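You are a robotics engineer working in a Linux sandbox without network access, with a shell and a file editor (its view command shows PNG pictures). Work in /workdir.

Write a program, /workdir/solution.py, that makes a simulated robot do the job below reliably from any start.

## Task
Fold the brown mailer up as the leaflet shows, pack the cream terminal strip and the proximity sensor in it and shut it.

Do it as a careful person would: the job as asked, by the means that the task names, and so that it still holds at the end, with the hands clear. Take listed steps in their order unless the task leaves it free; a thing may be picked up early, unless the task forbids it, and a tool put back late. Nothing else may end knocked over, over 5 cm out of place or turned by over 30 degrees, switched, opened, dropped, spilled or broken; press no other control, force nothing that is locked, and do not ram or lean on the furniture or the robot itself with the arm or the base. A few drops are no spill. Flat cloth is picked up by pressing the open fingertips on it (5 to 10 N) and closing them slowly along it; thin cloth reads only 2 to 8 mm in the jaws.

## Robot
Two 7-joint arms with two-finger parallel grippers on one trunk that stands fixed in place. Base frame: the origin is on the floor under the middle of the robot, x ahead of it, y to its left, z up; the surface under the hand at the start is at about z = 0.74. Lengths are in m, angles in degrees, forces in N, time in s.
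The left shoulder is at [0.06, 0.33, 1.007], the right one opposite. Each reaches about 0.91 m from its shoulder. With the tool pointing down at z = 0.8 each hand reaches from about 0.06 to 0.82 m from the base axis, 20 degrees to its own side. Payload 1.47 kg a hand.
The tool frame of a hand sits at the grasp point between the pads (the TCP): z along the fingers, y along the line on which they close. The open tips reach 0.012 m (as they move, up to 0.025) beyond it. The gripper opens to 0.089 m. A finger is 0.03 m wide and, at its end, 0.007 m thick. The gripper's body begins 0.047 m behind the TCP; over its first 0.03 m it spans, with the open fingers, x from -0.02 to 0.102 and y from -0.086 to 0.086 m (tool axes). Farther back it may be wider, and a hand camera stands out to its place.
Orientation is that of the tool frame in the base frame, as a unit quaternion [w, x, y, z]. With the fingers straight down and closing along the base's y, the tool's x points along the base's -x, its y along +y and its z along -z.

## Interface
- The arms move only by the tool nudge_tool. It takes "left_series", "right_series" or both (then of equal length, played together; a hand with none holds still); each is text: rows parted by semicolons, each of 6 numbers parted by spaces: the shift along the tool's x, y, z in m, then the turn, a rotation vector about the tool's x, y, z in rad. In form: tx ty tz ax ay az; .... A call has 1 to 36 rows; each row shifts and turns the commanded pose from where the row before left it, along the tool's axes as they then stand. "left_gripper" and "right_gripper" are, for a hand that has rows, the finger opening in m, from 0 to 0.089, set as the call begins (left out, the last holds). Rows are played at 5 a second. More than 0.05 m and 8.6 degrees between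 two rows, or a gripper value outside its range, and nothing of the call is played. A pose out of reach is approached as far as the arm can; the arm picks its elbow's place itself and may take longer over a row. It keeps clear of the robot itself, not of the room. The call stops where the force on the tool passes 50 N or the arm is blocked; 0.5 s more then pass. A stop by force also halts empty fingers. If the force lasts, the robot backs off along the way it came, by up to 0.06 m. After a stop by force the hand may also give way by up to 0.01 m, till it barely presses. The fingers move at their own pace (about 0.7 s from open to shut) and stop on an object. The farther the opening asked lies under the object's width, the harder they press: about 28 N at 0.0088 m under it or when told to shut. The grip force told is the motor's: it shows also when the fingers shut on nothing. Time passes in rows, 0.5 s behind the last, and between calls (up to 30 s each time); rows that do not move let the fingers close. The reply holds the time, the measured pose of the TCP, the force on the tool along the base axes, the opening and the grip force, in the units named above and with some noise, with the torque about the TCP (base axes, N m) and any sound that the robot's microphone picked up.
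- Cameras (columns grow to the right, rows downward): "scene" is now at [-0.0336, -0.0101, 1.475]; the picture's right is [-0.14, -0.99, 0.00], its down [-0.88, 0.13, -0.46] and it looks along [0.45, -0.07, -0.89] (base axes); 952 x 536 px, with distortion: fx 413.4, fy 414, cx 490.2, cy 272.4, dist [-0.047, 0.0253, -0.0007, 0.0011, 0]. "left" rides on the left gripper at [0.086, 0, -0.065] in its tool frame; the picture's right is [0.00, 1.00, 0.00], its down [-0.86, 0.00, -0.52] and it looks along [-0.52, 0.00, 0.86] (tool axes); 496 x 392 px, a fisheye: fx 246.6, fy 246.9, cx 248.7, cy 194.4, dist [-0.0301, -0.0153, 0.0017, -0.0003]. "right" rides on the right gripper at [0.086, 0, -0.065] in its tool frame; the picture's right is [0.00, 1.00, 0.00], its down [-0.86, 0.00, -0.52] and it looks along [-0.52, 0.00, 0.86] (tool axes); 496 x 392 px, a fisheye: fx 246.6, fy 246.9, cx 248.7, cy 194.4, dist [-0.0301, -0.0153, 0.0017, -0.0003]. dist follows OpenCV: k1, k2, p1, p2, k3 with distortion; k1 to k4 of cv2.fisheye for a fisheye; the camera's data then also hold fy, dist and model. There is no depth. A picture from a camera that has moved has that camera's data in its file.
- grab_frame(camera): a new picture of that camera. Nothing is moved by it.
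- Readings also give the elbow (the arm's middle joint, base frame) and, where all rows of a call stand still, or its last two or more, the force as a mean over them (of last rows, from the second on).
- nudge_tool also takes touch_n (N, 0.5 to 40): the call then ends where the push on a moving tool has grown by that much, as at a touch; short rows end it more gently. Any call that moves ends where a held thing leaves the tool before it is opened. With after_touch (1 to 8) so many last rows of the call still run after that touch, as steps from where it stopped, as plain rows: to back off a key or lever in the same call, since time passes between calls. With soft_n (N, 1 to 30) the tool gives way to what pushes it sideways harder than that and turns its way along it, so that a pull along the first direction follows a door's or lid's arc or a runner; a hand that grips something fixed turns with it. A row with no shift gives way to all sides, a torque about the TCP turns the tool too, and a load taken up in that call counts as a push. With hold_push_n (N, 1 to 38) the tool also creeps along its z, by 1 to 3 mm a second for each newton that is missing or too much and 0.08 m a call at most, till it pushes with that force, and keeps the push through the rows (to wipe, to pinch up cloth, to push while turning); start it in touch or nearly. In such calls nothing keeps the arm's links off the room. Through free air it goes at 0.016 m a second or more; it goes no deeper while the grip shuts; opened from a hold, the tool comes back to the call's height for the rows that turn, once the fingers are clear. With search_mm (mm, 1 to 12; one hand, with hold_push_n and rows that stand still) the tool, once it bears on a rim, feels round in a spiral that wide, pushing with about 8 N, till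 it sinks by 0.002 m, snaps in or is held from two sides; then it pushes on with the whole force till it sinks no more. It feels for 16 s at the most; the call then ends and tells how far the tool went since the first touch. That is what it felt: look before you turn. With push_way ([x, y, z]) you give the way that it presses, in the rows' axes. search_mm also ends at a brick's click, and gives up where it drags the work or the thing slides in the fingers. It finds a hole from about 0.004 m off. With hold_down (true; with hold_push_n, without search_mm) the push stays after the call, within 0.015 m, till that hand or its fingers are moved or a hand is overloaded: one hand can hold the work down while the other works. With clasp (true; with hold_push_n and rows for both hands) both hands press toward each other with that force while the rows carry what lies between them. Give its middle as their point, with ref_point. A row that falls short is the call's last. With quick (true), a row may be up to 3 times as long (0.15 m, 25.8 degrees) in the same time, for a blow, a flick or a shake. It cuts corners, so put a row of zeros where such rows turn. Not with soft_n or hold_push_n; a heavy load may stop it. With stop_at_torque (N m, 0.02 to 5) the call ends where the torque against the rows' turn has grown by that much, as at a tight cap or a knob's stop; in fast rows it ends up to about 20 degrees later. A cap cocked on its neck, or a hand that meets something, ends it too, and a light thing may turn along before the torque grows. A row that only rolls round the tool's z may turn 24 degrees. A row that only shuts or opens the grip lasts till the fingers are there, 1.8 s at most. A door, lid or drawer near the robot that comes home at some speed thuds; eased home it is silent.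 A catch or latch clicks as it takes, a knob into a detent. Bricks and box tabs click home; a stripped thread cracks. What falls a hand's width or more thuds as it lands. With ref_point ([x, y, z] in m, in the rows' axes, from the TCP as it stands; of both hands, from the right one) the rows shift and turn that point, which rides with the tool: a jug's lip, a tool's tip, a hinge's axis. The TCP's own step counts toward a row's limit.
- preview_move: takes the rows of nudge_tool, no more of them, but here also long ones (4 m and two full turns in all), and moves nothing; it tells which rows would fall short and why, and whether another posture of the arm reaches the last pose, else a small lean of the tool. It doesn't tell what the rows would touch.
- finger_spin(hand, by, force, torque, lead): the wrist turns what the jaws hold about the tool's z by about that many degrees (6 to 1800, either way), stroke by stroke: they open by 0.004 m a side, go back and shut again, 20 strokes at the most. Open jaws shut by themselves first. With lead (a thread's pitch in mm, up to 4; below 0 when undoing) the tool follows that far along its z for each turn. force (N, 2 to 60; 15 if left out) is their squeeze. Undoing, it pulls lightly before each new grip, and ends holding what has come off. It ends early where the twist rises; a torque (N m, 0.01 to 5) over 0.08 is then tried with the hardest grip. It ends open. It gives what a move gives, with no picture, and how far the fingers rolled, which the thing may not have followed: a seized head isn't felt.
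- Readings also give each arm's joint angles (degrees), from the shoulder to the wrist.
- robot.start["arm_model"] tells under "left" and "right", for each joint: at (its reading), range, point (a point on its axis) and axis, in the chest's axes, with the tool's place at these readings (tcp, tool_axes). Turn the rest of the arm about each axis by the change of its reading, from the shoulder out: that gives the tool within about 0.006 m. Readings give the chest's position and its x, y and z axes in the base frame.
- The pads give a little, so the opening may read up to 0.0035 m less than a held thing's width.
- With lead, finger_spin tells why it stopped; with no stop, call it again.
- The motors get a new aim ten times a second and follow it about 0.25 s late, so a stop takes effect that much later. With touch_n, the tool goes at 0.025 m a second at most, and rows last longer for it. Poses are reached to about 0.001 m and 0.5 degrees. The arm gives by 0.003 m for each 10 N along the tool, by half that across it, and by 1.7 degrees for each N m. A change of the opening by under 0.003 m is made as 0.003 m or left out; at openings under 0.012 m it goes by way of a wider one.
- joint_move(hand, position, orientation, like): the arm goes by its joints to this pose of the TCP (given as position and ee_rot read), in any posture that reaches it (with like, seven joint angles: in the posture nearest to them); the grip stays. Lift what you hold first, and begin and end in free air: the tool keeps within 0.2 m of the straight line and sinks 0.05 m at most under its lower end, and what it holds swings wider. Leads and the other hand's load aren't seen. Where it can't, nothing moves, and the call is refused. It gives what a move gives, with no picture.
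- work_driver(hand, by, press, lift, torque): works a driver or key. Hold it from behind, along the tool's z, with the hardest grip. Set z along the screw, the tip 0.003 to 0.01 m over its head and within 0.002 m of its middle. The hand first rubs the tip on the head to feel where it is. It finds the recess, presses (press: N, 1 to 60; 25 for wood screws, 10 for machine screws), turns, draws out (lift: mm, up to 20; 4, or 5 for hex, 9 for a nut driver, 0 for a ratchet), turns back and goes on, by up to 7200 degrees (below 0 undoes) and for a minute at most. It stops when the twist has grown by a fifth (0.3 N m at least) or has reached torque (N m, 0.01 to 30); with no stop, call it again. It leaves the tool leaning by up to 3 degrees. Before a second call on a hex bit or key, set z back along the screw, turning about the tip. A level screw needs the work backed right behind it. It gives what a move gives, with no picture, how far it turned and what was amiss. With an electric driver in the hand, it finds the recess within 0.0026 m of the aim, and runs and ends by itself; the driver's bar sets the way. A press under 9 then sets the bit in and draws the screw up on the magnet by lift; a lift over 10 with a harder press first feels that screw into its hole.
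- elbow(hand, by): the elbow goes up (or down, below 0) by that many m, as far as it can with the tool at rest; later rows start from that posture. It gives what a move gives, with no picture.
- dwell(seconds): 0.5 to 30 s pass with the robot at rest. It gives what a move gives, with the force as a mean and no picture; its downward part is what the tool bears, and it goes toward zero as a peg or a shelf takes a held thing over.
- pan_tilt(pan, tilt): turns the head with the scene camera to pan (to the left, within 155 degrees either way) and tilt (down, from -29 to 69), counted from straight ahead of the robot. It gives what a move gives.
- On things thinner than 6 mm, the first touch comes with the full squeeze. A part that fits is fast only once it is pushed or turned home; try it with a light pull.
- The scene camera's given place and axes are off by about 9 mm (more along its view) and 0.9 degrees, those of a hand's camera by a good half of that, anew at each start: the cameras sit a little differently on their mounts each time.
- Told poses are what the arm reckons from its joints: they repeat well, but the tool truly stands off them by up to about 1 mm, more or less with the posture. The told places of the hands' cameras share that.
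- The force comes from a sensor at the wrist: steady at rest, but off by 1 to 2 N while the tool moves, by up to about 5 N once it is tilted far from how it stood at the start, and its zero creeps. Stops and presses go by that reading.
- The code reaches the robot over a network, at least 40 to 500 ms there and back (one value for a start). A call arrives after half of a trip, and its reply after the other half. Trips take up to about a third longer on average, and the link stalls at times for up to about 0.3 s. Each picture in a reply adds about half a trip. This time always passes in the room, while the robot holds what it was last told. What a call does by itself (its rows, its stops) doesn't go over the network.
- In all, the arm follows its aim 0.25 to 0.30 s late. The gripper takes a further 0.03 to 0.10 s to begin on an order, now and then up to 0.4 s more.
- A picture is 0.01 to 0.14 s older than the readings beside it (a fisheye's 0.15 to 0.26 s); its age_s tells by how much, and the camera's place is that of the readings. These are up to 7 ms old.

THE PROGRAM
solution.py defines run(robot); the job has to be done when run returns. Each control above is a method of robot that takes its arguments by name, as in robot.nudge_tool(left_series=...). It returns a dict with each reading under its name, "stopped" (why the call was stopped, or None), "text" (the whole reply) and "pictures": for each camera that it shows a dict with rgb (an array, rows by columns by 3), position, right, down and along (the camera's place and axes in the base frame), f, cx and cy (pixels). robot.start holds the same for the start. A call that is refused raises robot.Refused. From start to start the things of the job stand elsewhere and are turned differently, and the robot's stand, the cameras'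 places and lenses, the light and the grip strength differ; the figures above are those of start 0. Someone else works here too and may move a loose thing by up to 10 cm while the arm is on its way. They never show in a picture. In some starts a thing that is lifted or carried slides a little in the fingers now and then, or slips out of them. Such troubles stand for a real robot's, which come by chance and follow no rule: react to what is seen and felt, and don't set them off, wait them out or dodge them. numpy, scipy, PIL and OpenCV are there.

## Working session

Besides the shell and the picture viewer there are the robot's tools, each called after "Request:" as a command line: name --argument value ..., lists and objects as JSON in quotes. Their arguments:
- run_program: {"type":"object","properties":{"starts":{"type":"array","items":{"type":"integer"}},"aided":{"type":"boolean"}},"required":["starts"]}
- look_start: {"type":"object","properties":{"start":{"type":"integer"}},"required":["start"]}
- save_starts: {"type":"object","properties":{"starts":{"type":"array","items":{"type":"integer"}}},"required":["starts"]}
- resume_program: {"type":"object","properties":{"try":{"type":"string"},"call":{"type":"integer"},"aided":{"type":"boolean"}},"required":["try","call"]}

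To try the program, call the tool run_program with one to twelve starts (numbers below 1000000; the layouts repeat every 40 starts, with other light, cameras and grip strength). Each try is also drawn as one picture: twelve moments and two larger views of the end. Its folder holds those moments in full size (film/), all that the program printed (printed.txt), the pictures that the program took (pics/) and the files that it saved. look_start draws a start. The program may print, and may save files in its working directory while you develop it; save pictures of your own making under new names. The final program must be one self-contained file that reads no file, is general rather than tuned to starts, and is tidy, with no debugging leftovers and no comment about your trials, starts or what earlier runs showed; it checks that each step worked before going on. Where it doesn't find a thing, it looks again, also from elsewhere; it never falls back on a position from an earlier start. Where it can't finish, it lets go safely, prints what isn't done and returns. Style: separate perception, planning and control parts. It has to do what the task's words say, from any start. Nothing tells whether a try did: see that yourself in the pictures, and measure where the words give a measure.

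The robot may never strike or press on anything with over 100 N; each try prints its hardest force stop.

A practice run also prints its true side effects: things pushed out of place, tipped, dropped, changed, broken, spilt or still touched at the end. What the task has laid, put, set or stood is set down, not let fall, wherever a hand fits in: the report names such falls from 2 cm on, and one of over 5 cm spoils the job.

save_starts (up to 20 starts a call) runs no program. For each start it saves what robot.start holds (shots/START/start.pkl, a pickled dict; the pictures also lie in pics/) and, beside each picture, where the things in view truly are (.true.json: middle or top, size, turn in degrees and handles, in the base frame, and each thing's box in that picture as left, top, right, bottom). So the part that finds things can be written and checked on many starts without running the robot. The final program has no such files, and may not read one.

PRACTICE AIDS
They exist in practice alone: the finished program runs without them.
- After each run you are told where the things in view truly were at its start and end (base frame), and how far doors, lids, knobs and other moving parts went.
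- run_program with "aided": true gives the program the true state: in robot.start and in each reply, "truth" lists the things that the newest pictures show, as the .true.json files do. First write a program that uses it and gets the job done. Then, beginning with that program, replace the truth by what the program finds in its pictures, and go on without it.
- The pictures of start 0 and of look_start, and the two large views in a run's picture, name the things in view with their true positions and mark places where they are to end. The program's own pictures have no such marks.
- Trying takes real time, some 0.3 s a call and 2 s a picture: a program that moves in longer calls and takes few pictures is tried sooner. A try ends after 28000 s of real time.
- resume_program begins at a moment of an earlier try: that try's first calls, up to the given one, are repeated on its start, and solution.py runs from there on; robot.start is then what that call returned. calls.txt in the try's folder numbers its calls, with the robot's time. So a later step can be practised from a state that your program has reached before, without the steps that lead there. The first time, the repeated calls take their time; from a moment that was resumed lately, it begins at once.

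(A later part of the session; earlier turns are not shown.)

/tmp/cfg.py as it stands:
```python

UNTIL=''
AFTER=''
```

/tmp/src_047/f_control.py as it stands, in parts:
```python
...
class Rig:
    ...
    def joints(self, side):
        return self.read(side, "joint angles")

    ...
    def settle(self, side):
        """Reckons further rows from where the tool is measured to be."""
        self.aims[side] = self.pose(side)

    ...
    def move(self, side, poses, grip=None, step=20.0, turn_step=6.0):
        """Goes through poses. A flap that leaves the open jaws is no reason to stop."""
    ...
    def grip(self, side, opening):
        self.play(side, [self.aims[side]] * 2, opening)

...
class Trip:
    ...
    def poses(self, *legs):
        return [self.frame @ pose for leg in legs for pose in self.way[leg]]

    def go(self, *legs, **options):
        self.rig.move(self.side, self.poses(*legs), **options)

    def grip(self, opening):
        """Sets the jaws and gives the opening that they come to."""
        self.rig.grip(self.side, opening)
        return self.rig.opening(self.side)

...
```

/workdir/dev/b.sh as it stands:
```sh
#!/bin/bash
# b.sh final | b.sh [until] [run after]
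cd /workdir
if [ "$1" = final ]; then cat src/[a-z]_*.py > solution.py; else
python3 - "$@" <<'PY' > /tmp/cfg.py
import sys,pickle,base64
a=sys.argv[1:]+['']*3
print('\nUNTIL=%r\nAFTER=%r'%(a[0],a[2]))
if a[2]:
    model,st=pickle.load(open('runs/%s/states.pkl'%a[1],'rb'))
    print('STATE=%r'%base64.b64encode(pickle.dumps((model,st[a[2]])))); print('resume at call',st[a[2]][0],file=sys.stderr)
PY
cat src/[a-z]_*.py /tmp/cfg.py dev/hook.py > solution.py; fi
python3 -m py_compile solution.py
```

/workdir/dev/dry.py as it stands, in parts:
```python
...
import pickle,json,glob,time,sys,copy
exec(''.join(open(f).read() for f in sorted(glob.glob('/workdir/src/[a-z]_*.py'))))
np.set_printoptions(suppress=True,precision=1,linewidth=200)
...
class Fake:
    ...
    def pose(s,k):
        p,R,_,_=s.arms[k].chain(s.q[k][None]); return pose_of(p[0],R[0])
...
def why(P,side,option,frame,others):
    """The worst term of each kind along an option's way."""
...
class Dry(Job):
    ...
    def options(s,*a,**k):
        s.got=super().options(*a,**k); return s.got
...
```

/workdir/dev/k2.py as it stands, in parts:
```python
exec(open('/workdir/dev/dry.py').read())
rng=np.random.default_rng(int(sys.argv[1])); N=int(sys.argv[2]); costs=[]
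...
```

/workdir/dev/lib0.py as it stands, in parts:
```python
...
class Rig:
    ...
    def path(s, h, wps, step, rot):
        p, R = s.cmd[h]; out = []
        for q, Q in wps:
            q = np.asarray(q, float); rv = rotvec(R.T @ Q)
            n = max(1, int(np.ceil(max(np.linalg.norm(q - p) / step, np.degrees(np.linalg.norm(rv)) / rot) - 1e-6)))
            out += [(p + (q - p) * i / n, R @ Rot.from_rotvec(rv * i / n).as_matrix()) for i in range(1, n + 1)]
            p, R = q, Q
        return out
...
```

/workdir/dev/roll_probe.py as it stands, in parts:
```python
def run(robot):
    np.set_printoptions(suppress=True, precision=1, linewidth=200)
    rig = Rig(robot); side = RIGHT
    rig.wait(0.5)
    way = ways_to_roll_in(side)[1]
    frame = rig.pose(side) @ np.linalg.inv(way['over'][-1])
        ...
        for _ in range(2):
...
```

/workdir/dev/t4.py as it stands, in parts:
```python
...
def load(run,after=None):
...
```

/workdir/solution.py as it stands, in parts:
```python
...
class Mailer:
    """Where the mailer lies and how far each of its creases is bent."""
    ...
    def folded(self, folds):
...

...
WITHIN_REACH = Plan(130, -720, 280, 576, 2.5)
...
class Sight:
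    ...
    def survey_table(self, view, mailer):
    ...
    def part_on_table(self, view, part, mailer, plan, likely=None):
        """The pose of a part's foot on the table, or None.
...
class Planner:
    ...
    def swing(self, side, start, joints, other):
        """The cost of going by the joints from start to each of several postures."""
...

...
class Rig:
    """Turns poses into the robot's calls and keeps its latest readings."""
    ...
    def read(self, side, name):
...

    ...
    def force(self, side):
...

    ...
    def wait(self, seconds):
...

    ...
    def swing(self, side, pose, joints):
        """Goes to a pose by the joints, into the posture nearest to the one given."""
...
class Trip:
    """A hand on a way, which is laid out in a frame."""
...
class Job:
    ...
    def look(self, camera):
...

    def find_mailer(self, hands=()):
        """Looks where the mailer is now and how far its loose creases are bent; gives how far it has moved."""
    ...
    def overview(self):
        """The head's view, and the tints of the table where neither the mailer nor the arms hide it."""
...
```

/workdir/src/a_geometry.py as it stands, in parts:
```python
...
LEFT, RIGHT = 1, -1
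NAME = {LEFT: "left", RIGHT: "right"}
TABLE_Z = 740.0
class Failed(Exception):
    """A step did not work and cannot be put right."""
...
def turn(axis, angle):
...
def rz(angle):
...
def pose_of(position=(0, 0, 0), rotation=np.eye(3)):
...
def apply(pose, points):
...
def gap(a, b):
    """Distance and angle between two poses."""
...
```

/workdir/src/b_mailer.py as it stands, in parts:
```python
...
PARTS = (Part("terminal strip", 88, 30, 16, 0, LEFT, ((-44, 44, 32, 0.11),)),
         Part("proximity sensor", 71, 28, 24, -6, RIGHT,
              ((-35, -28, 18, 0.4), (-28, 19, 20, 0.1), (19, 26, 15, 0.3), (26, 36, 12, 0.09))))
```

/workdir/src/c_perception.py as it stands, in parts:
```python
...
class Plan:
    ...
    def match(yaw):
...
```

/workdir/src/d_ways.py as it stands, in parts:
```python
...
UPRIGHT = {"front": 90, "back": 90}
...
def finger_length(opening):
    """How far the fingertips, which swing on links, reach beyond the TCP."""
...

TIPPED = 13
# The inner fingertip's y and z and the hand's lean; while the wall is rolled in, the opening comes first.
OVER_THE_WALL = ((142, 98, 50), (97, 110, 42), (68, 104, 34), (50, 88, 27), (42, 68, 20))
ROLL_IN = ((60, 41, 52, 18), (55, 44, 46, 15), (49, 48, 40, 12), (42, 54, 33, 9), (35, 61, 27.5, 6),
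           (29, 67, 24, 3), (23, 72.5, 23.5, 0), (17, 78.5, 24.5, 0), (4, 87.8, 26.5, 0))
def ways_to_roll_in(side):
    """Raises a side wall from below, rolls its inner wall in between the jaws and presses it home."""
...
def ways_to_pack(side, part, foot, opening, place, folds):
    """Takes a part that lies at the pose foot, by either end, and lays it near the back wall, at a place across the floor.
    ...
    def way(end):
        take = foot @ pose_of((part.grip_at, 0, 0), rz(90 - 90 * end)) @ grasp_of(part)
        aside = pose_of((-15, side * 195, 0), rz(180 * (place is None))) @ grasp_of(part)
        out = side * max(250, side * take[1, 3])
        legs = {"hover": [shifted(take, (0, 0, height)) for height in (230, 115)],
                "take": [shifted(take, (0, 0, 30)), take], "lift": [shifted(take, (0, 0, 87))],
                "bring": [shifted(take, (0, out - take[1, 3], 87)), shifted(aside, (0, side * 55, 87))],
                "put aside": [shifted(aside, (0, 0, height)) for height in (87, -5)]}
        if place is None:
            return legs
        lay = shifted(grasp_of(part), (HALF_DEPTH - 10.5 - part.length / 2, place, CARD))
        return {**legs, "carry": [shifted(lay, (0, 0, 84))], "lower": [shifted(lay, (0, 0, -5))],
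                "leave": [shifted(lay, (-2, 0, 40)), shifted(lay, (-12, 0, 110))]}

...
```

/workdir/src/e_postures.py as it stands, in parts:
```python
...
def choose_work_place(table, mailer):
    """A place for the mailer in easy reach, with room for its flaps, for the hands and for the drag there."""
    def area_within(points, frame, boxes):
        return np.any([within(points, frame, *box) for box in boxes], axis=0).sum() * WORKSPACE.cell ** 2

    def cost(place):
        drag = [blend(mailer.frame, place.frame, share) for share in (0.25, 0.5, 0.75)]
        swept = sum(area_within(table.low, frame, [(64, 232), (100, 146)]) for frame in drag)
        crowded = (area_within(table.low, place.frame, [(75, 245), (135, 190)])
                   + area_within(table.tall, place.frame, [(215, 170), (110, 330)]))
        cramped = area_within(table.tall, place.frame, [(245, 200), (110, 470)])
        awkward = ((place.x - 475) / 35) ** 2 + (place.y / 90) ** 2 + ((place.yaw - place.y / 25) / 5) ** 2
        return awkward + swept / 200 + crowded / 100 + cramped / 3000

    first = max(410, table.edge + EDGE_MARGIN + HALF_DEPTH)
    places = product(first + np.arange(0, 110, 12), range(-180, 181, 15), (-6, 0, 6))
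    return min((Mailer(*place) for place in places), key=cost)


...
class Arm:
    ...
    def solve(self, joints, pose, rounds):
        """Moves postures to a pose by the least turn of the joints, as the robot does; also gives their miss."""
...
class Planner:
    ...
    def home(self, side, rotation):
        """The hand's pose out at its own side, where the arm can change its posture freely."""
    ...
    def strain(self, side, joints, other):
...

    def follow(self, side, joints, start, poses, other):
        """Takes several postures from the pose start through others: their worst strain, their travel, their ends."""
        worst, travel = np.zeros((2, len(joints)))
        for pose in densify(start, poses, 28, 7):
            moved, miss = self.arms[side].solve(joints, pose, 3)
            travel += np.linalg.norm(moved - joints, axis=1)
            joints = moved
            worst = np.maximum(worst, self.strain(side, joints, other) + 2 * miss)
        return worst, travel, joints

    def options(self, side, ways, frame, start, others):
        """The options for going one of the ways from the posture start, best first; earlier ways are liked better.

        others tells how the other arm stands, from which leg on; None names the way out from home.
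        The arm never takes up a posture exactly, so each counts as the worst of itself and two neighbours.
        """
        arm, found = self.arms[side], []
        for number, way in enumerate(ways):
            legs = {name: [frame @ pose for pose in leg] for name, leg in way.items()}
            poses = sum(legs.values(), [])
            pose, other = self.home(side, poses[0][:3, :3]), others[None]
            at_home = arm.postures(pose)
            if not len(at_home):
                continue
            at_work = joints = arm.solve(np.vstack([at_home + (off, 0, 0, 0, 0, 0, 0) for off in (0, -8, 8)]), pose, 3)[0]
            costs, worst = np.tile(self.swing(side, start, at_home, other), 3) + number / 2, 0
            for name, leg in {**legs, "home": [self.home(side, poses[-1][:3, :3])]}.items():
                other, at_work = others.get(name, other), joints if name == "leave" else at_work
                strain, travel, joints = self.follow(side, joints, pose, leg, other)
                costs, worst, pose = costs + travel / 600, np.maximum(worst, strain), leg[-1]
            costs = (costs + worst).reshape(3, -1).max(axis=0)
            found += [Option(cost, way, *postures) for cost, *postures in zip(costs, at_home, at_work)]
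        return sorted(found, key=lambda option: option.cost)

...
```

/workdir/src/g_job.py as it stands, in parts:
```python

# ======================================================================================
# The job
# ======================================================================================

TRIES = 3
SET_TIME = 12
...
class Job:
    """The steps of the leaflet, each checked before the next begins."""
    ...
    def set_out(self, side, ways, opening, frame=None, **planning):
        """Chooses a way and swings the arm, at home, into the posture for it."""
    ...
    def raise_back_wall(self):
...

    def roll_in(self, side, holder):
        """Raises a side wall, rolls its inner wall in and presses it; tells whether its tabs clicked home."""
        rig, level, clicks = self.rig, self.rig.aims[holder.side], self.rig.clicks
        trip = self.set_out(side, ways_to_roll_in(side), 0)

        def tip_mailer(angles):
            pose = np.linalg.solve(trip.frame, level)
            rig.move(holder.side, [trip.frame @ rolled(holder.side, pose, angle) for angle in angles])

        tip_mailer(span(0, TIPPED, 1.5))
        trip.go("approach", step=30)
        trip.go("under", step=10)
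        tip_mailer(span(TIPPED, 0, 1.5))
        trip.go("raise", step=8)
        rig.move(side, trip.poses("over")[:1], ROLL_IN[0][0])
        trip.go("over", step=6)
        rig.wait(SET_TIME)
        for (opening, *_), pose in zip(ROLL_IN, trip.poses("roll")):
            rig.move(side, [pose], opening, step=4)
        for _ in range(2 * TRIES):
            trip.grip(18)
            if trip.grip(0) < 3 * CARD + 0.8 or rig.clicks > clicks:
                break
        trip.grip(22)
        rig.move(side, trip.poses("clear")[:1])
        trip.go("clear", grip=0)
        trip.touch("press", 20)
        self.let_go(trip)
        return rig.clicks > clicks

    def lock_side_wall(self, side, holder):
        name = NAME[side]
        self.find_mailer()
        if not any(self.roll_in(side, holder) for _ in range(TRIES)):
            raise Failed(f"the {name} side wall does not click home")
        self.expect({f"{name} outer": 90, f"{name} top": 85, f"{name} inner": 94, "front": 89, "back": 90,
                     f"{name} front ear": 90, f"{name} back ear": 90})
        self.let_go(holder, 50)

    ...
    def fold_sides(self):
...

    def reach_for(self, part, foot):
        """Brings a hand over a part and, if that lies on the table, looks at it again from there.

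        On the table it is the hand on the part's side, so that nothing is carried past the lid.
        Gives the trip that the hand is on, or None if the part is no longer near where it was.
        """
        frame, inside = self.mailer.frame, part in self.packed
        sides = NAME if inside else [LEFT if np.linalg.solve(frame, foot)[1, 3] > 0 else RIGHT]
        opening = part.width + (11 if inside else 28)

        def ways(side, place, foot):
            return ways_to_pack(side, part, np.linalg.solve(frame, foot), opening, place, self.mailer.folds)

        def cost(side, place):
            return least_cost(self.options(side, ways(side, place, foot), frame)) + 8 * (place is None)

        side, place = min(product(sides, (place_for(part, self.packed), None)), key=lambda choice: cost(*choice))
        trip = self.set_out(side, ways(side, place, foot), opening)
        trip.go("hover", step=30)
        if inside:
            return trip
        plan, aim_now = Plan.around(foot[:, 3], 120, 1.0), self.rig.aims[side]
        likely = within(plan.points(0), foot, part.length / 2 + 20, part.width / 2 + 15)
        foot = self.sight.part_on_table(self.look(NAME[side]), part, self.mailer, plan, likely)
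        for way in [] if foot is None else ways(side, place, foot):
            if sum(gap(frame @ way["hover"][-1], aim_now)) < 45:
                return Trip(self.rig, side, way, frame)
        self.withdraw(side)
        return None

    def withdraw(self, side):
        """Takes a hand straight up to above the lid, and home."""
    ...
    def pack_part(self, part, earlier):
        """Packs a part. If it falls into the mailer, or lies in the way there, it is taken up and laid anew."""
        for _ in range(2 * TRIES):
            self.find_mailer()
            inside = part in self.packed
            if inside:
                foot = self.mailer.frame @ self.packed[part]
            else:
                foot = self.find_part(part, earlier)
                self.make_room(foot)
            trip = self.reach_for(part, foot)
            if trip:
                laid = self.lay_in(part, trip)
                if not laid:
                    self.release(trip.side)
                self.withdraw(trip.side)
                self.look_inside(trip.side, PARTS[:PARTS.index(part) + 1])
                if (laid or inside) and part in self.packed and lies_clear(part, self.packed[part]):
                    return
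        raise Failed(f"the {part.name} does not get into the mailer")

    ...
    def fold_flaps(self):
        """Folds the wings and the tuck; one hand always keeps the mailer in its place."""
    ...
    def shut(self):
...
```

```bash
cd /workdir; python3 - <<'E'
s=open('dev/final_v2.py').read()
i=s.index("\n\n# ======================================================================================\n# The job")
open('src/g_job.py','w').write(s[i:])
E
dev/b.sh final; cmp solution.py dev/final_v2.py && echo same
cat > /tmp/q.py <<'E'
import sys,re
src=open('/workdir/dev/dry.py').read()
for a in sys.argv[2:]:
    old,new=a.split('=>'); src=src.replace("glob.glob('/workdir/src/[a-z]_*.py'))))","glob.glob('/workdir/src/[a-z]_*.py'))).replace(%r,%r))"%(old,new),1)
exec(src)
from multiprocessing import Pool
holds_doubled_card=lambda *a: True
Job.measure_lid=lambda s: 90
def watch(s,k,miss,_w=Fake.watch):
    _w(s,k,miss)
    if getattr(s,'tag','')=='roll_in': s.Q.setdefault(k,[]).append(s.q[k].copy())
Fake.watch=watch; Fake.Q={}
def one(a):
    d=Dry(6,a); d.fake.Q={}; d.rig.opening=lambda side: 7.0; d.mailer=d.mailer.folded({'lid':0})
    d.raise_back_wall(); d.fold_sides(); d.fold_flaps(); d.shut(); s='%d %4d %2d'%a
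    for l in sorted(d.log,key=lambda l:l[1]):
        if l[0]=='roll_in':
            Q=np.array(d.fake.Q[1 if l[1]=='l' else -1]); s+=' | %s w%d c%4.1f j6 %3.0f'%(l[1],l[2],l[3],Q[:,5].min())
    s+=' ||'+''.join(' %s %s %.0f [%s];'%(l[0],l[1],l[3],re.sub(r'@\w+','',l[5])) for l in d.log if l[3]>5 and l[5])
    return s
with Pool(2) as p:
    for s in p.imap(one,eval(sys.argv[1])): print(s,flush=True)
E
time python3 /tmp/q.py '[(x,y,yaw) for x in (422,455) for y in (-150,-70,0,70) for yaw in (4,10)]' '(25 - joints[:, 5]) / 15=>(22 - joints[:, 5]) / 7'
```

```text
same
422 -150  4 | l w0 c 3.3 j6  17 | r w0 c 6.1 j6  28 || roll_in r 6 [room 5]; lower_lid r 13 [wrist 5 limit 3 fold 3];
422 -150 10 | l w0 c 5.3 j6  14 | r w0 c 6.0 j6  17 || roll_in l 5 [height 2 limit 2]; roll_in r 6 [room 5]; lower_lid l 22 [body 12];
422  -70  4 | l w0 c 2.8 j6  22 | r w0 c 3.0 j6  43 || lower_lid r 12 [body 8 fold 2];
422  -70 10 | l w0 c 9.5 j6  18 | r w0 c 4.1 j6  48 || roll_in l 10 [limit 5 height 3]; lower_lid r 7 [wrist 4];
422    0  4 | l w0 c 1.8 j6  31 | r w1 c 6.3 j6  22 || roll_in r 6 [fold 3]; lower_lid l 9 [body 4 wrist 2];
422    0 10 | l w0 c 2.1 j6  36 | r w1 c 5.1 j6  23 || roll_in r 5 [fold 1 body 2]; lower_lid r 12 [body 6 wrist 1 fold 4];
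422   70  4 | l w1 c 2.3 j6  32 | r w1 c 6.9 j6  23 || roll_in r 7 [fold 5 miss 14 body 2]; lower_lid l 11 [wrist 6 fold 5];
422   70 10 | l w0 c 2.6 j6  43 | r w1 c 3.3 j6  12 || lower_lid l 11 [body 8 fold 3];
455 -150  4 | l w0 c 3.0 j6  17 | r w1 c 5.6 j6  29 || roll_in r 6 [room 4 fold 3 body 1]; lower_lid r 12 [wrist 9 fold 2 limit 2];
455 -150 10 | l w0 c 3.6 j6  14 | r w0 c 6.2 j6  23 || roll_in r 6 [room 5]; lower_lid r 9 [wrist 3 limit 3 fold 3];
455  -70  4 | l w0 c 2.9 j6  19 | r w1 c 3.2 j6  24 || lower_lid l 9 [body 5];
455  -70 10 | l w0 c 5.5 j6  23 | r w0 c 2.3 j6  47 || roll_in l 6 [height 2 limit 2]; lower_lid r 8 [wrist 6];
455    0  4 | l w0 c 1.8 j6  31 | r w0 c 6.0 j6  23 || roll_in r 6 [body 1 limit 3]; lower_lid l 10 [body 7];
455    0 10 | l w0 c 2.1 j6  22 | r w0 c 3.9 j6  25 || lower_lid r 10 [body 6 wrist 1];
455   70  4 | l w1 c 2.4 j6  24 | r w1 c10.8 j6   2 || roll_in r 11 [wrist 8]; lower_lid l 9 [body 4];
455   70 10 | l w0 c 2.0 j6  39 | r w1 c 2.7 j6  18 || lower_lid r 9 [wrist 5 body 2];
real	4m29.034s
user	8m31.146s
sys	0m0.403s
```

```bash
cd /workdir; cat > /tmp/q2.py <<'E'
exec(open('/workdir/dev/dry.py').read())
part=PARTS[1]
for yaw in (-2,5):
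  d=Dry(16,(504,-5,yaw)); d.mailer=d.mailer.folded({**UPRIGHT,'lid':0,**{f'{n} {k}':90 for n in NAME.values() for k in('outer','top','inner','front ear','back ear')}}); fr=d.mailer.frame; P=d.planner
  for foot in (pose_of((624,-271,TABLE_Z),rz(-71)),pose_of((488,-198,TABLE_Z),rz(-3))):
    for place in (-23,None):
        ways=ways_to_pack(RIGHT,part,np.linalg.solve(fr,foot),part.width+28,place,d.mailer.folds)
        for w in ways:
            o=P.options(RIGHT,[w],fr,d.rig.joints(RIGHT),{None:d.rig.joints(LEFT)})[0]
            print(yaw,foot[:2,3],place,'cam',(fr@w['take'][-1])[:2,0].round(1),'%.1f'%o.cost,o.at_home.round(),why(P,RIGHT,o,fr,{None:d.rig.joints(LEFT)}))
E
python3 /tmp/q2.py
```

```text
-2 [ 624. -271.] -23 cam [ 0.3 -0.9] 9.1 [-109.  -63.   52.  116.   50.  119.   11.] body 4@carry limit 5@leave
-2 [ 624. -271.] None cam [ 0.3 -0.9] 0.6 [  8. -22. -18. 122.   4.  85.  62.] 
-2 [ 488. -198.] -23 cam [-1.   0.1] 2.7 [  72.  -63.  -49.  128.  -51.   91. -143.] 
-2 [ 488. -198.] -23 cam [ 1.  -0.1] 9.1 [-100.  -55.   56.  115.   35.  108.  -50.] body 3@carry limit 5@lower
-2 [ 488. -198.] None cam [-1.   0.1] 1.8 [  71.  -62.  -49.  128.  -50.   90. -144.] 
-2 [ 488. -198.] None cam [ 1.  -0.1] 0.5 [  8. -19. -15. 119.  -5.  92.  -2.] 
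5 [ 624. -271.] -23 cam [ 0.3 -0.9] 5.4 [-109.  -63.   52.  116.   50.  119.   11.] body 3@leave limit 2@leave
5 [ 624. -271.] None cam [ 0.3 -0.9] 0.6 [  8. -22. -18. 122.   4.  85.  62.] 
5 [ 488. -198.] -23 cam [-1.   0.1] 2.5 [  71.  -62.  -49.  128.  -50.   90. -144.] 
5 [ 488. -198.] -23 cam [ 1.  -0.1] 5.5 [-100.  -55.   56.  115.   35.  108.  -50.] body 3@leave limit 2@leave
5 [ 488. -198.] None cam [-1.   0.1] 1.8 [  71.  -62.  -49.  128.  -50.   90. -144.] 
5 [ 488. -198.] None cam [ 1.  -0.1] 0.5 [  8. -19. -15. 119.  -5.  92.  -2.] 
```

```bash
cd /workdir; python3 - <<'E'
import pickle,base64
s=pickle.load(open('shots/16/start.pkl','rb')); m={k:s[k] for k in ('arm_model','chest position','chest axes')}
open('dev/pack_probe.py','w').write('''
import pickle,base64
def run(robot):
    np.set_printoptions(suppress=True, precision=1, linewidth=200)
    robot.start.update({k:v for k,v in pickle.loads(base64.b64decode(%r)).items() if k not in robot.start})
    j=Job(robot); j.rig.wait(0.5); part=PARTS[1]; j.loose=('lid',)
    j.mailer=Mailer(504,-5,-2,{**UPRIGHT,'lid':0,**{f'{n} {k}':90 for n in NAME.values() for k in('outer','top','inner','front ear','back ear')}})
    j.find_mailer(); view,_=j.overview(); t=j.sight.survey_table(view,j.mailer); j.planner.room=t.ends; j.planner.middle=-5
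    foot=j.sight.part_on_table(view,part,j.mailer,WITHIN_REACH); fr=j.mailer.frame
    print(j.rig.joints(RIGHT),j.rig.joints(LEFT),t.edge,t.ends,fr[:3,3],j.mailer.folds['lid'],foot[:3,3],foot[:2,0])
    for place in (-23,None):
        for w in ways_to_pack(RIGHT,part,np.linalg.solve(fr,foot),part.width+28,place,j.mailer.folds):
            for o in j.options(RIGHT,[w],fr)[:2]:
                print(place,(fr@w['take'][-1])[:2,0].round(1),round(o.cost,1),o.at_home.round(),j.planner.swing(RIGHT,j.rig.joints(RIGHT),o.at_home[None],j.rig.joints(LEFT)))
'''%base64.b64encode(pickle.dumps(m)))
E
cat src/[a-z]_*.py dev/pack_probe.py > solution.py
```

```text
(no output)
```

Request:
resume_program --try "058_start176" --call 315 --aided false

```text
start 176: the program ran to its end; ended at 872 s after 3 calls; force stops 0; side effects: none; picture: runs/061_start176/film.png
truly, at the start (base frame, m): brown mailer middle [0.595, 0.032, 0.741], turned -72.0 degrees; cream terminal strip middle [0.627, 0.361, 0.748], turned 45.0 degrees; brown mailer inside top [0.599, 0.033, 0.743], turned -72.0 degrees; proximity sensor middle [0.624, -0.271, 0.752], turned -71.0 degrees; brown mailer left front ear middle [0.477, 0.113, 0.741], turned to -0.0 degrees (shut 90.0, open 0.0); brown mailer left inner wall middle [0.534, 0.216, 0.741], turned to 0.0 degrees (shut 90.0, open 0.0); brown mailer left wall top middle [0.544, 0.183, 0.741], turned to 0.0 degrees (shut 90.0, open 0.0); brown mailer left outer wall middle [0.556, 0.15, 0.741], turned to -0.0 degrees (shut 90.0, open 0.0); brown mailer front wall middle [0.512, 0.004, 0.741], turned to 0.0 degrees (shut 90.0, open 0.0); brown mailer left back ear middle [0.641, 0.168, 0.741], turned to 0.0 degrees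 (shut 90.0, open 0.0); brown mailer back wall middle [0.679, 0.06, 0.741], turned to -0.0 degrees (shut 90.0, open 0.0)
truly, at the end (base frame, m): brown mailer middle [0.504, -0.005, 0.741], turned -92.0 degrees; cream terminal strip middle [0.509, 0.018, 0.751], turned -2.0 degrees; brown mailer inside top [0.508, -0.005, 0.743], turned -92.0 degrees; proximity sensor middle [0.488, -0.199, 0.752], turned -2.0 degrees; brown mailer right lid wing middle [0.557, -0.112, 0.86], turned to 0.4 degrees (shut 90.0, open 0.0); brown mailer left lid wing middle [0.565, 0.098, 0.86], turned to 0.2 degrees (shut 90.0, open 0.0); brown mailer right wall top middle [0.501, -0.095, 0.805], turned to 85.5 degrees (shut 90.0, open 0.0); brown mailer left wall top middle [0.508, 0.086, 0.805], turned to 87.0 degrees (shut 90.0, open 0.0); brown mailer left front ear middle [0.476, 0.087, 0.772], turned to 89.5 degrees (shut 90.0, open 0.0); brown mailer right front ear middle [0.469, -0.093, 0.772], turned to 89.5 degrees (shut 90.0, open 0.0); brown mailer right outer wall middle [0.5, -0.098, 0.773], turned to 89.6 degrees (shut 90.0, open 0.0); brown mailer left outer wall middle [0.508, 0.089, 0.773], turned to 89.6 degrees (shut 90.0, open 0.0); brown mailer right inner wall middle [0.501, -0.091, 0.774], turned to 93.8 degrees (shut 90.0, open 0.0); brown mailer left inner wall middle [0.508, 0.082, 0.774], turned to 92.3 degrees (shut 90.0, open 0.0); brown mailer tuck flap middle [0.56, -0.007, 0.942], turned to 1.3 degrees (shut 90.0, open 0.0); brown mailer right back ear middle [0.532, -0.096, 0.772], turned to 89.5 degrees (shut 90.0, open 0.0)
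truly, parts that move: brown mailer left front ear turns from 90 (shut) to 0 (open) degrees: -0 at the start, -13.2 to 149.6 on the way, 89.5 at the end; brown mailer left inner wall turns from 90 (shut) to 0 (open) degrees: 0 at the start, 0 to 109.4 on the way, 92.3 at the end; brown mailer left wall top turns from 90 (shut) to 0 (open) degrees: 0 at the start, 0 to 99.2 on the way, 87 at the end; brown mailer left outer wall turns from 90 (shut) to 0 (open) degrees: -0 at the start, -0 to 90.4 on the way, 89.6 at the end; brown mailer front wall turns from 90 (shut) to 0 (open) degrees: 0 at the start, 0 to 142.7 on the way, 89.5 at the end; brown mailer left back ear turns from 90 (shut) to 0 (open) degrees: 0 at the start, -4.5 to 134.5 on the way, 89.5 at the end; brown mailer back wall turns from 90 (shut) to 0 (open) degrees: -0 at the start, -0 to 137.7 on the way, 89.3 at the end; brown mailer right front ear turns from 90 (shut) to 0 (open) degrees: -0 at the start, -13.2 to 144 on the way, 89.5 at the end
[ 18.5 -26.4 -22.6 124.7 -10.2  80.3  92. ] [ 30.6 -29.2 -30.9 124.6 -14.4  81.4  92.8] 416.0 (np.float64(-652.0), np.float64(756.0)) [500.5 -14.9 740. ] -0.239826465463274 [ 482.5 -210.   740. ] [1. 0.]
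-23 [-1. -0.] 5.9 [  71.  -62.  -49.  128.  -50.   90. -147.] [2.3]
-23 [-1. -0.] 7.7 [  73.  -64.  -49.  127.  -51.   91. -146.] [3.1]
-23 [ 1. -0.] 4.0 [ 38. -25. -38. 118. -14.  94.   5.] [0.1]
-23 [ 1. -0.] 7.1 [ 16. -20. -21. 119.  -8.  92.  -3.] [0.1]
None [-1. -0.] 1.8 [-69. -43.  42. 130.  35.  76. 140.] [0.1]
None [-1. -0.] 3.6 [-85. -54.  48. 128.  46.  86. 131.] [0.1]
None [ 1. -0.] 0.4 [  8. -19. -15. 119.  -6.  92.  -5.] [0.1]
None [ 1. -0.] 0.4 [ 16. -20. -21. 119.  -8.  92.  -3.] [0.1]
```

```bash
cd /workdir; python3 - <<'E'
def sub(p,pairs):
    s=open(p).read()
    for a,b in pairs:
        assert s.count(a)==1,(p,a,s.count(a)); s=s.replace(a,b)
    open(p,'w').write(s)
sub('src/e_postures.py',[
('''    """A place for the mailer in easy reach, with room for its flaps, for the hands and for the drag there."""
''','''    """A place for the mailer in easy reach, with room for its flaps, for the hands and for the drag there.

    The arms are alike, not mirrored, and share the work best with the mailer turned a little to the left.
    """
'''),
("((place.yaw - place.y / 25) / 5) ** 2","((place.yaw - 6 - place.y / 50) / 3) ** 2"),
("range(-180, 181, 15), (-6, 0, 6))","range(-180, 181, 15), (0, 3, 6, 9))"),
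('''    def follow(self, side, joints, start, poses, other):
        """Takes several postures from the pose start through others: their worst strain, their travel, their ends."""
''','''    def follow(self, side, joints, start, poses, other, exacting):
        """Takes several postures from the pose start through others: their worst strain, their travel, their ends.

        On an exacting leg the wrist has to stay well bent, because near straight the tool strays from its way.
        """
'''),
('''            worst = np.maximum(worst, self.strain(side, joints, other) + 2 * miss)
''','''            straight = exacting * (np.maximum(22 - joints[:, 5], 0) / 7) ** 2
            worst = np.maximum(worst, self.strain(side, joints, other) + straight + 2 * miss)
'''),
("self.follow(side, joints, pose, leg, other)","self.follow(side, joints, pose, leg, other, name in EXACTING)"),
])
sub('src/d_ways.py',[
('''TIPPED = 13
''','''TIPPED = 13
EXACTING = ("over", "roll")
'''),
('''        aside = pose_of((-15, side * 195, 0)''','''        aside = pose_of((3, side * 195, 0)'''),
])
sub('src/g_job.py',[
('''    def roll_in(self, side, holder):
        """Raises a side wall, rolls its inner wall in and presses it; tells whether its tabs clicked home."""
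        rig, level, clicks = self.rig, self.rig.aims[holder.side], self.rig.clicks
        trip = self.set_out(side, ways_to_roll_in(side), 0)
''','''    def turn_inner_wall(self, trip):
        """Straddles a raised side wall and closes the jaws over it; the hand has to keep to its way."""
        rig, side = self.rig, trip.side
        rig.move(side, trip.poses("over")[:1], ROLL_IN[0][0])
        trip.go("over", step=6)
        rig.wait(SET_TIME)
        for (opening, *_), pose in zip(ROLL_IN, trip.poses("roll")):
            rig.move(side, [pose], opening, step=4)
            if opening > 20 and gap(rig.pose(side), pose)[0] > 6:
                raise Failed(f"the {NAME[side]} hand strays from its way")

    def roll_in(self, side, holder, ways):
        """Raises a side wall, rolls its inner wall in and presses it; tells whether its tabs clicked home."""
        rig, level, clicks = self.rig, self.rig.aims[holder.side], self.rig.clicks
        trip = self.set_out(side, ways, 0)
'''),
('''        rig.move(side, trip.poses("over")[:1], ROLL_IN[0][0])
        trip.go("over", step=6)
        rig.wait(SET_TIME)
        for (opening, *_), pose in zip(ROLL_IN, trip.poses("roll")):
            rig.move(side, [pose], opening, step=4)
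        for _ in range(2 * TRIES):
''','''        try:
            self.turn_inner_wall(trip)
        except Failed:
            rig.settle(side)
            trip.grip(ROLL_IN[0][0])
            rig.move(side, trip.poses("over")[:1:-1], step=6)
            self.withdraw(side)
            return False
        for _ in range(2 * TRIES):
'''),
('''        name = NAME[side]
        if not any(self.roll_in(side, holder) for _ in range(TRIES)):
            raise Failed(f"the {name} side wall does not click home")
''','''        """Rolls a side wall in; if that fails, each way of doing it is tried in turn."""
        name, ways = NAME[side], ways_to_roll_in(side)
        if not any(self.roll_in(side, holder, chosen) for chosen in (ways, ways[:1], ways[1:], ways)):
            raise Failed(f"the {name} side wall does not click home")
'''),
('''    def reach_for(self, part, foot):
        """Brings a hand over a part and, if that lies on the table, looks at it again from there.

        On the table it is the hand on the part's side, so that nothing is carried past the lid.
        Gives the trip that the hand is on, or None if the part is no longer near where it was.
        """
''','''    def reach_for(self, part, foot, confirmed):
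        """Brings a hand over a part and, if that lies on the table, looks at it again from there.

        On the table it is the hand on the part's side, so that nothing is carried past the lid.
        Gives the trip that the hand is on, or None if the part is no longer near where it was.
        A place that two searches have confirmed holds good even if the hand's camera cannot make the part out.
        """
'''),
('''        for way in [] if foot is None else ways(side, place, foot):
''','''        if foot is None and confirmed:
            return trip
        for way in [] if foot is None else ways(side, place, foot):
'''),
('''        for _ in range(2 * TRIES):
            self.find_mailer()
            inside = part in self.packed
''','''        foot = None
        for _ in range(2 * TRIES):
            self.find_mailer()
            inside, former = part in self.packed, foot
'''),
("trip = self.reach_for(part, foot)","trip = self.reach_for(part, foot, former is not None and gap(former, foot)[0] < 10)"),
])
E
dev/b.sh final
cat > /tmp/j.py <<'E'
import glob,re,numpy as np,sys
sys.path.insert(0,'/workdir'); import solution as S
dev=[]
for f in sorted(glob.glob('runs/*/joints.pkl')):
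    L=open(f[:-10]+'log.txt').read().splitlines(); k=None
    for l in L:
        m=re.match(r'\s*(\d+)\s+\d+s (\S+)\s+([lr]) (\w+)\s+p\[([^\]]*)\] o([\d.]+)',l)
        if not m: continue
        if m[2]=='roll_in' and m[4]=='dwel': k=0; row=[]; continue
        if k is not None and m[2]=='roll_in' and 'STOP' not in l:
            o,y,z,lean=S.ROLL_IN[k]; side=1 if m[3]=='l' else -1; p=np.array(m[5].split(),float)
            e=min(np.linalg.norm(p-S.apply(w['roll'][k],(0,0,S.finger_length(o)))) for w in S.ways_to_roll_in(side)); row.append(e); k+=1
            if k==7: dev.append((max(row),f[5:-11],np.round(row,1))); k=None
dev.sort(key=lambda r:-r[0]); print(len(dev)); [print(d) for d in dev[:5]]; print(np.median([d[0] for d in dev]))
E
python3 /tmp/j.py
python3 /tmp/q.py '[(x,y,6+y/50+d) for x in (422,470) for y in (-150,-60,30,90) for d in (-3,2)]+[(515,0,3),(515,0,8)]'
```

```text
84
(np.float64(20.58300269639977), '048_start43', array([ 2.9,  3.9,  8. , 13. , 17.1, 20.1, 20.6]))
(np.float64(8.317947750942066), '048_start43', array([1.4, 2.2, 3.4, 4.3, 6.4, 8.3, 7.8]))
(np.float64(7.395944834840237), '048_start43', array([4.2, 4.2, 4. , 5.1, 4.9, 6.7, 7.4]))
(np.float64(3.795050377465234), '056_start74', array([3.3, 3. , 3.7, 3.2, 3.2, 3.8, 2.7]))
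(np.float64(3.4727835977035584), '055_start57', array([3. , 3.5, 3.4, 1.4, 0.4, 1.1, 0.9]))
1.7552996531958143
422 -150  0 | l w0 c 5.0 j6  12 | r w0 c 5.6 j6  20 || roll_in l 5 [height 2 wrist 1 limit 2]; roll_in r 6 [room 5 fold 1]; lower_lid r 8 [wrist 1 fold 4 limit 2];
422 -150  5 | l w0 c 3.4 j6  16 | r w0 c 6.2 j6  32 || roll_in r 6 [room 5]; lower_lid r 10 [wrist 2 limit 3 fold 4];
422  -60  1 | l w0 c 2.2 j6  22 | r w1 c 8.4 j6  20 || roll_in r 8 [fold 5]; lower_lid r 6 [wrist 3 fold 1 limit 1];
422  -60  6 | l w0 c 2.8 j6  21 | r w0 c 4.0 j6  38 || lower_lid r 6 [body 2];
422   30  3 | l w0 c 2.1 j6  40 | r w1 c 6.4 j6  22 || roll_in r 6 [fold 3 body 1]; lower_lid l 7 [body 2 wrist 1];
422   30  8 | l w0 c 1.8 j6  38 | r w1 c 5.9 j6  23 || roll_in r 6 [fold 2 miss 9 wrist 1]; lower_lid r 10 [body 4 wrist 1];
422   90  4 | l w1 c 2.3 j6  42 | r w1 c11.2 j6  17 || roll_in r 11 [fold 3 body 1]; lower_lid l 6 [body 2];
422   90  9 | l w0 c 3.2 j6  45 | r w0 c12.1 j6  24 || roll_in r 12 [body 8 limit 4]; lower_lid l 11 [body 6];
470 -150  0 | l w1 c 4.7 j6  19 | r w1 c 4.2 j6  27 || lower_lid l 8 [wrist 3 body 3];
470 -150  5 | l w0 c 3.0 j6  17 | r w1 c 5.8 j6  23 || roll_in r 6 [room 4 fold 1]; lower_lid r 9 [wrist 3 limit 1];
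470  -60  1 | l w0 c 2.1 j6  24 | r w0 c 3.7 j6  53 || lower_lid l 8 [body 4];
470  -60  6 | l w0 c 3.0 j6  17 | r w0 c 2.3 j6  48 || lower_lid r 6 [wrist 1];
470   30  3 | l w0 c 1.8 j6  36 | r w1 c 8.0 j6   9 || roll_in r 8 [wrist 1]; lower_lid r 6 [wrist 2 body 2];
470   30  8 | l w0 c 1.8 j6  29 | r w1 c 4.5 j6  25 ||
470   90  4 | l w1 c 2.4 j6  32 | r w1 c10.6 j6   5 || roll_in r 11 [wrist 2]; lower_lid r 7 [body 4 wrist 1];
470   90  9 | l w0 c 2.3 j6  43 | r w0 c 7.9 j6  25 || roll_in r 8 [body 3 limit 3];
515    0  3 | l w0 c 1.7 j6  25 | r w1 c 2.4 j6  27 || lower_lid r 5 [wrist 1 body 1];
515    0  8 | l w0 c 2.0 j6  22 | r w1 c 1.6 j6  29 ||
```

```bash
cd /workdir; python3 - <<'E'
import pickle,base64
s=pickle.load(open('shots/5/start.pkl','rb')); m={k:s[k] for k in ('arm_model','chest position','chest axes')}
open('dev/roll_probe.py','w').write('''
import pickle,base64,types
def run(robot):
    np.set_printoptions(suppress=True, precision=1, linewidth=200)
    robot.start.update({k:v for k,v in pickle.loads(base64.b64decode(%r)).items() if k not in robot.start})
    j=Job(robot); rig=j.rig; rig.wait(0.5); side=RIGHT; ways=ways_to_roll_in(side)
    frame=rig.pose(side)@np.linalg.inv(ways[1]['over'][-1])
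    j.mailer=Mailer(frame[0,3],frame[1,3],np.degrees(np.arctan2(frame[1,0],frame[0,0]))); j.planner.room=(-668,756); j.planner.middle=-60
    trip=Trip(rig,side,ways[1],j.mailer.frame); holder=types.SimpleNamespace(side=LEFT)
    call=Rig.call
    def spy(self,control,**a):
        r=call(self,control,**a); f=np.linalg.norm(self.force(RIGHT))
        if r or f>8: print('   ',control,r and r[:60],'f %%.0f'%%f,self.joints(RIGHT))
        return r
    Rig.call=spy
    try:
        for (opening,*_),pose in zip(ROLL_IN,trip.poses('roll')):
            rig.move(side,[pose],opening,step=4)
            if opening>20 and gap(rig.pose(side),pose)[0]>6: raise Failed('strays at %%d'%%opening)
    except Failed as f:
        print(f); rig.settle(side); trip.grip(ROLL_IN[0][0]); rig.move(side,trip.poses('over')[:1:-1],step=6); j.withdraw(side)
    j.look('scene')
    for chosen in (ways[:1],ways[1:],ways):
        print('cost',j.options(side,chosen,j.mailer.frame)[0].cost)
        ok=j.roll_in(side,holder,chosen); print('clicked',ok); j.look('scene')
        if ok: break
'''%base64.b64encode(pickle.dumps(m)))
E
cat src/[a-z]_*.py dev/roll_probe.py > solution.py
```

```text
(no output)
```

Request:
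resume_program --try "058_start165" --call 209 --aided false

```text
start 165: the program ran to its end; ended at 935 s after 87 calls; force stops 0; side effects: spares box front is still touched; picture: runs/062_start165/film.png
truly, at the start (base frame, m): brown mailer middle [0.374, -0.154, 0.741], turned -83.0 degrees; cream terminal strip middle [0.373, 0.235, 0.748], turned 81.0 degrees; brown mailer inside top [0.378, -0.154, 0.743], turned -83.0 degrees; proximity sensor middle [0.35, -0.442, 0.752], turned -86.0 degrees; brown mailer right inner wall middle [0.396, -0.347, 0.741], turned to 0.0 degrees (shut 90.0, open 0.0); brown mailer right wall top middle [0.392, -0.313, 0.741], turned to 0.0 degrees (shut 90.0, open 0.0); yellow cloth middle [0.516, -0.58, 0.757], its own corners [[0.617, -0.554, 0.748], [0.596, -0.635, 0.741], [0.464, -0.615, 0.741], [0.467, -0.479, 0.741]], 29% lying open; brown mailer right back ear middle [0.473, -0.258, 0.741], turned to 0.0 degrees (shut 90.0, open 0.0); brown mailer right outer wall middle [0.388, -0.278, 0.741], turned to -0.0 degrees (shut 90.0, open 0.0); brown mailer left inner wall middle [0.351, 0.039, 0.741], turned to 0.0 degrees (shut 90.0, open 0.0); brown mailer left wall top middle [0.355, 0.005, 0.741], turned to 0.0 degrees (shut 90.0, open 0.0); brown mailer left outer wall middle [0.359, -0.03, 0.741], turned to -0.0 degrees (shut 90.0, open 0.0); brown mailer left back ear middle [0.446, -0.03, 0.741], turned to 0.0 degrees (shut 90.0, open 0.0); brown mailer right lid wing middle [0.56, -0.238, 0.741], turned to 0.0 degrees (shut 90.0, open 0.0); brown mailer left front ear middle [0.274, -0.05, 0.741], turned to -0.0 degrees (shut 90.0, open 0.0); brown mailer right front ear middle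 [0.301, -0.278, 0.741], turned to -0.0 degrees (shut 90.0, open 0.0)
truly, at the end (base frame, m): brown mailer middle [0.444, -0.059, 0.742], turned -93.0 degrees; cream terminal strip middle [0.373, 0.235, 0.748], turned 81.0 degrees; brown mailer inside top [0.448, -0.059, 0.743], turned -93.0 degrees; proximity sensor middle [0.35, -0.442, 0.752], turned -86.0 degrees; brown mailer front wall middle [0.387, -0.056, 0.773], turned to 89.5 degrees (shut 90.0, open 0.0); brown mailer left inner wall middle [0.448, 0.027, 0.775], turned to 94.0 degrees (shut 90.0, open 0.0); brown mailer left wall top middle [0.448, 0.031, 0.805], turned to 85.3 degrees (shut 90.0, open 0.0); brown mailer left outer wall middle [0.448, 0.034, 0.774], turned to 89.6 degrees (shut 90.0, open 0.0); brown mailer back wall middle [0.501, -0.062, 0.773], turned to 88.4 degrees (shut 90.0, open 0.0); brown mailer right front ear middle [0.408, -0.149, 0.772], turned to 85.1 degrees (shut 90.0, open 0.0); brown mailer lid middle [0.503, -0.062, 0.86], turned to 0.9 degrees (shut 90.0, open 0.0); brown mailer right back ear middle [0.472, -0.153, 0.772], turned to 84.0 degrees (shut 90.0, open 0.0); brown mailer right inner wall middle [0.438, -0.173, 0.809], turned to 42.7 degrees (shut 90.0, open 0.0); brown mailer right outer wall middle [0.438, -0.176, 0.763], turned to 41.9 degrees (shut 90.0, open 0.0); brown mailer right wall top middle [0.437, -0.198, 0.787], turned to 58.0 degrees (shut 90.0, open 0.0); brown mailer tuck flap middle [0.503, -0.062, 0.942], turned to 1.1 degrees (shut 90.0, open 0.0)
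truly, parts that move: brown mailer right inner wall turns from 90 (shut) to 0 (open) degrees: 0 at the start, 0 to 80 on the way, 42.7 at the end; brown mailer right wall top turns from 90 (shut) to 0 (open) degrees: 0 at the start, 0 to 99.5 on the way, 58 at the end; brown mailer right back ear turns from 90 (shut) to 0 (open) degrees: 0 at the start, 0 to 98.9 on the way, 84 at the end; brown mailer right outer wall turns from 90 (shut) to 0 (open) degrees: -0 at the start, -0 to 90.4 on the way, 41.9 at the end; brown mailer left inner wall turns from 90 (shut) to 0 (open) degrees: 0 at the start, 0 to 94 on the way, 94 at the end; brown mailer left wall top turns from 90 (shut) to 0 (open) degrees: 0 at the start, 0 to 85.3 on the way, 85.3 at the end; brown mailer left outer wall turns from 90 (shut) to 0 (open) degrees: -0 at the start, -0 to 89.6 on the way, 89.6 at the end; brown mailer left back ear turns from 90 (shut) to 0 (open) degrees: 0 at the start, 0 to 89.5 on the way, 89.5 at the end
strays at 42
cost 21.232132841279917
    nudge_tool None f 8 [-71.4 -28.5 104.2 144.   61.3  29.9 165.5]
    nudge_tool None f 8 [-70.2 -31.8 103.8 143.3  58.9  31.4 169. ]
    nudge_tool stopped in row 1 (right hand): the held thing left the tool; f 1 [-68.9 -34.5 103.4 142.6  57.1  32.6 171.7]
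    nudge_tool None f 9 [-68.4 -37.  102.  142.3  60.3  35.4 168.7]
    nudge_tool None f 9 [-68.2 -36.8 101.5 142.7  60.2  35.4 168.4]
clicked False
cost 9.552407951537868
    nudge_tool None f 19 [-54.8 -41.1  91.1 152.1 100.1  37.2 -38.3]
    nudge_tool None f 18 [-54.8 -41.1  91.3 152.1 100.2  37.1 -38.3]
    nudge_tool stopped in row 5 (right hand): the held thing left the tool; f 3 [-51.4 -38.   82.1 155.7 102.5  42.3 -43.8]
clicked False
cost 9.88974330677754
    nudge_tool None f 11 [-55.2 -44.4  95.3 150.5  95.2  34.4 -31.6]
    nudge_tool None f 19 [-54.9 -45.9  96.4 149.7  91.6  33.7 -28. ]
clicked False
```

```bash
cd /workdir; dev/b.sh final; ls runs/062_start165/film | tr '\n' ' '; python3 - <<'E'
from PIL import Image, ImageDraw
import numpy as np,glob
fs=sorted(glob.glob('runs/062_start165/pics/*scene.png'))[-4:]
W,H=400,310
im=Image.new('RGB',(4*W,H))
for c,f in enumerate(fs):
    p=Image.open(f).convert('RGB').crop((470,190,630,314)).resize((W,H),Image.BICUBIC); p=Image.fromarray((255*(np.array(p)/255)**.6).astype('uint8')); ImageDraw.Draw(p).text((5,5),f[-14:],fill=(255,0,0))
    im.paste(p,(c*W,0))
im.save('/tmp/m.png')
E
tail -88 runs/062_start165/calls.txt | awk '{printf "%s:%s:%s ", $1,$2, substr($4,1,2)}' | cut -c1-700
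```

```text
00_634s.png 01_667s.png 02_709s.png 03_751s.png 04_794s.png 05_822s.png 06_822s.png 07_866s.png 08_876s.png 09_925s.png 10_934s.png 11_935s.png 209:647.2:dw 210:648.6:dw 211:650.4:nu 212:652.1:nu 213:654.0:nu 214:655.3:nu 215:656.9:nu 216:660.0:nu 217:663.6:nu 218:666.6:nu 219:667.0:gr 220:669.6:jo 221:672.0:jo 222:674.0:jo 223:675.7:nu 224:678.5:nu 225:681.4:nu 226:683.9:nu 227:686.6:nu 228:690.0:nu 229:691.3:nu 230:696.5:nu 231:709.4:dw 232:711.7:nu 233:713.5:nu 234:714.6:nu 235:716.0:nu 236:717.4:nu 237:719.1:nu 238:721.1:nu 239:722.5:nu 240:724.2:nu 241:725.3:nu 242:732.9:nu 243:739.0:nu 244:745.2:nu 245:751.3:nu 246:757.5:nu 247:763.6:nu 248:769.8:nu 249:775.9:nu 250:782.1:nu 251:788.2:nu 252:794.4:nu 253:800.5:nu 254:806.6:nu 255:808.4:nu 256:814.5:nu 257:817.3:nu 258:819.0:nu 259:821.7:nu 260:822.1:gr 261:827.7:jo 262:829.0:n
```

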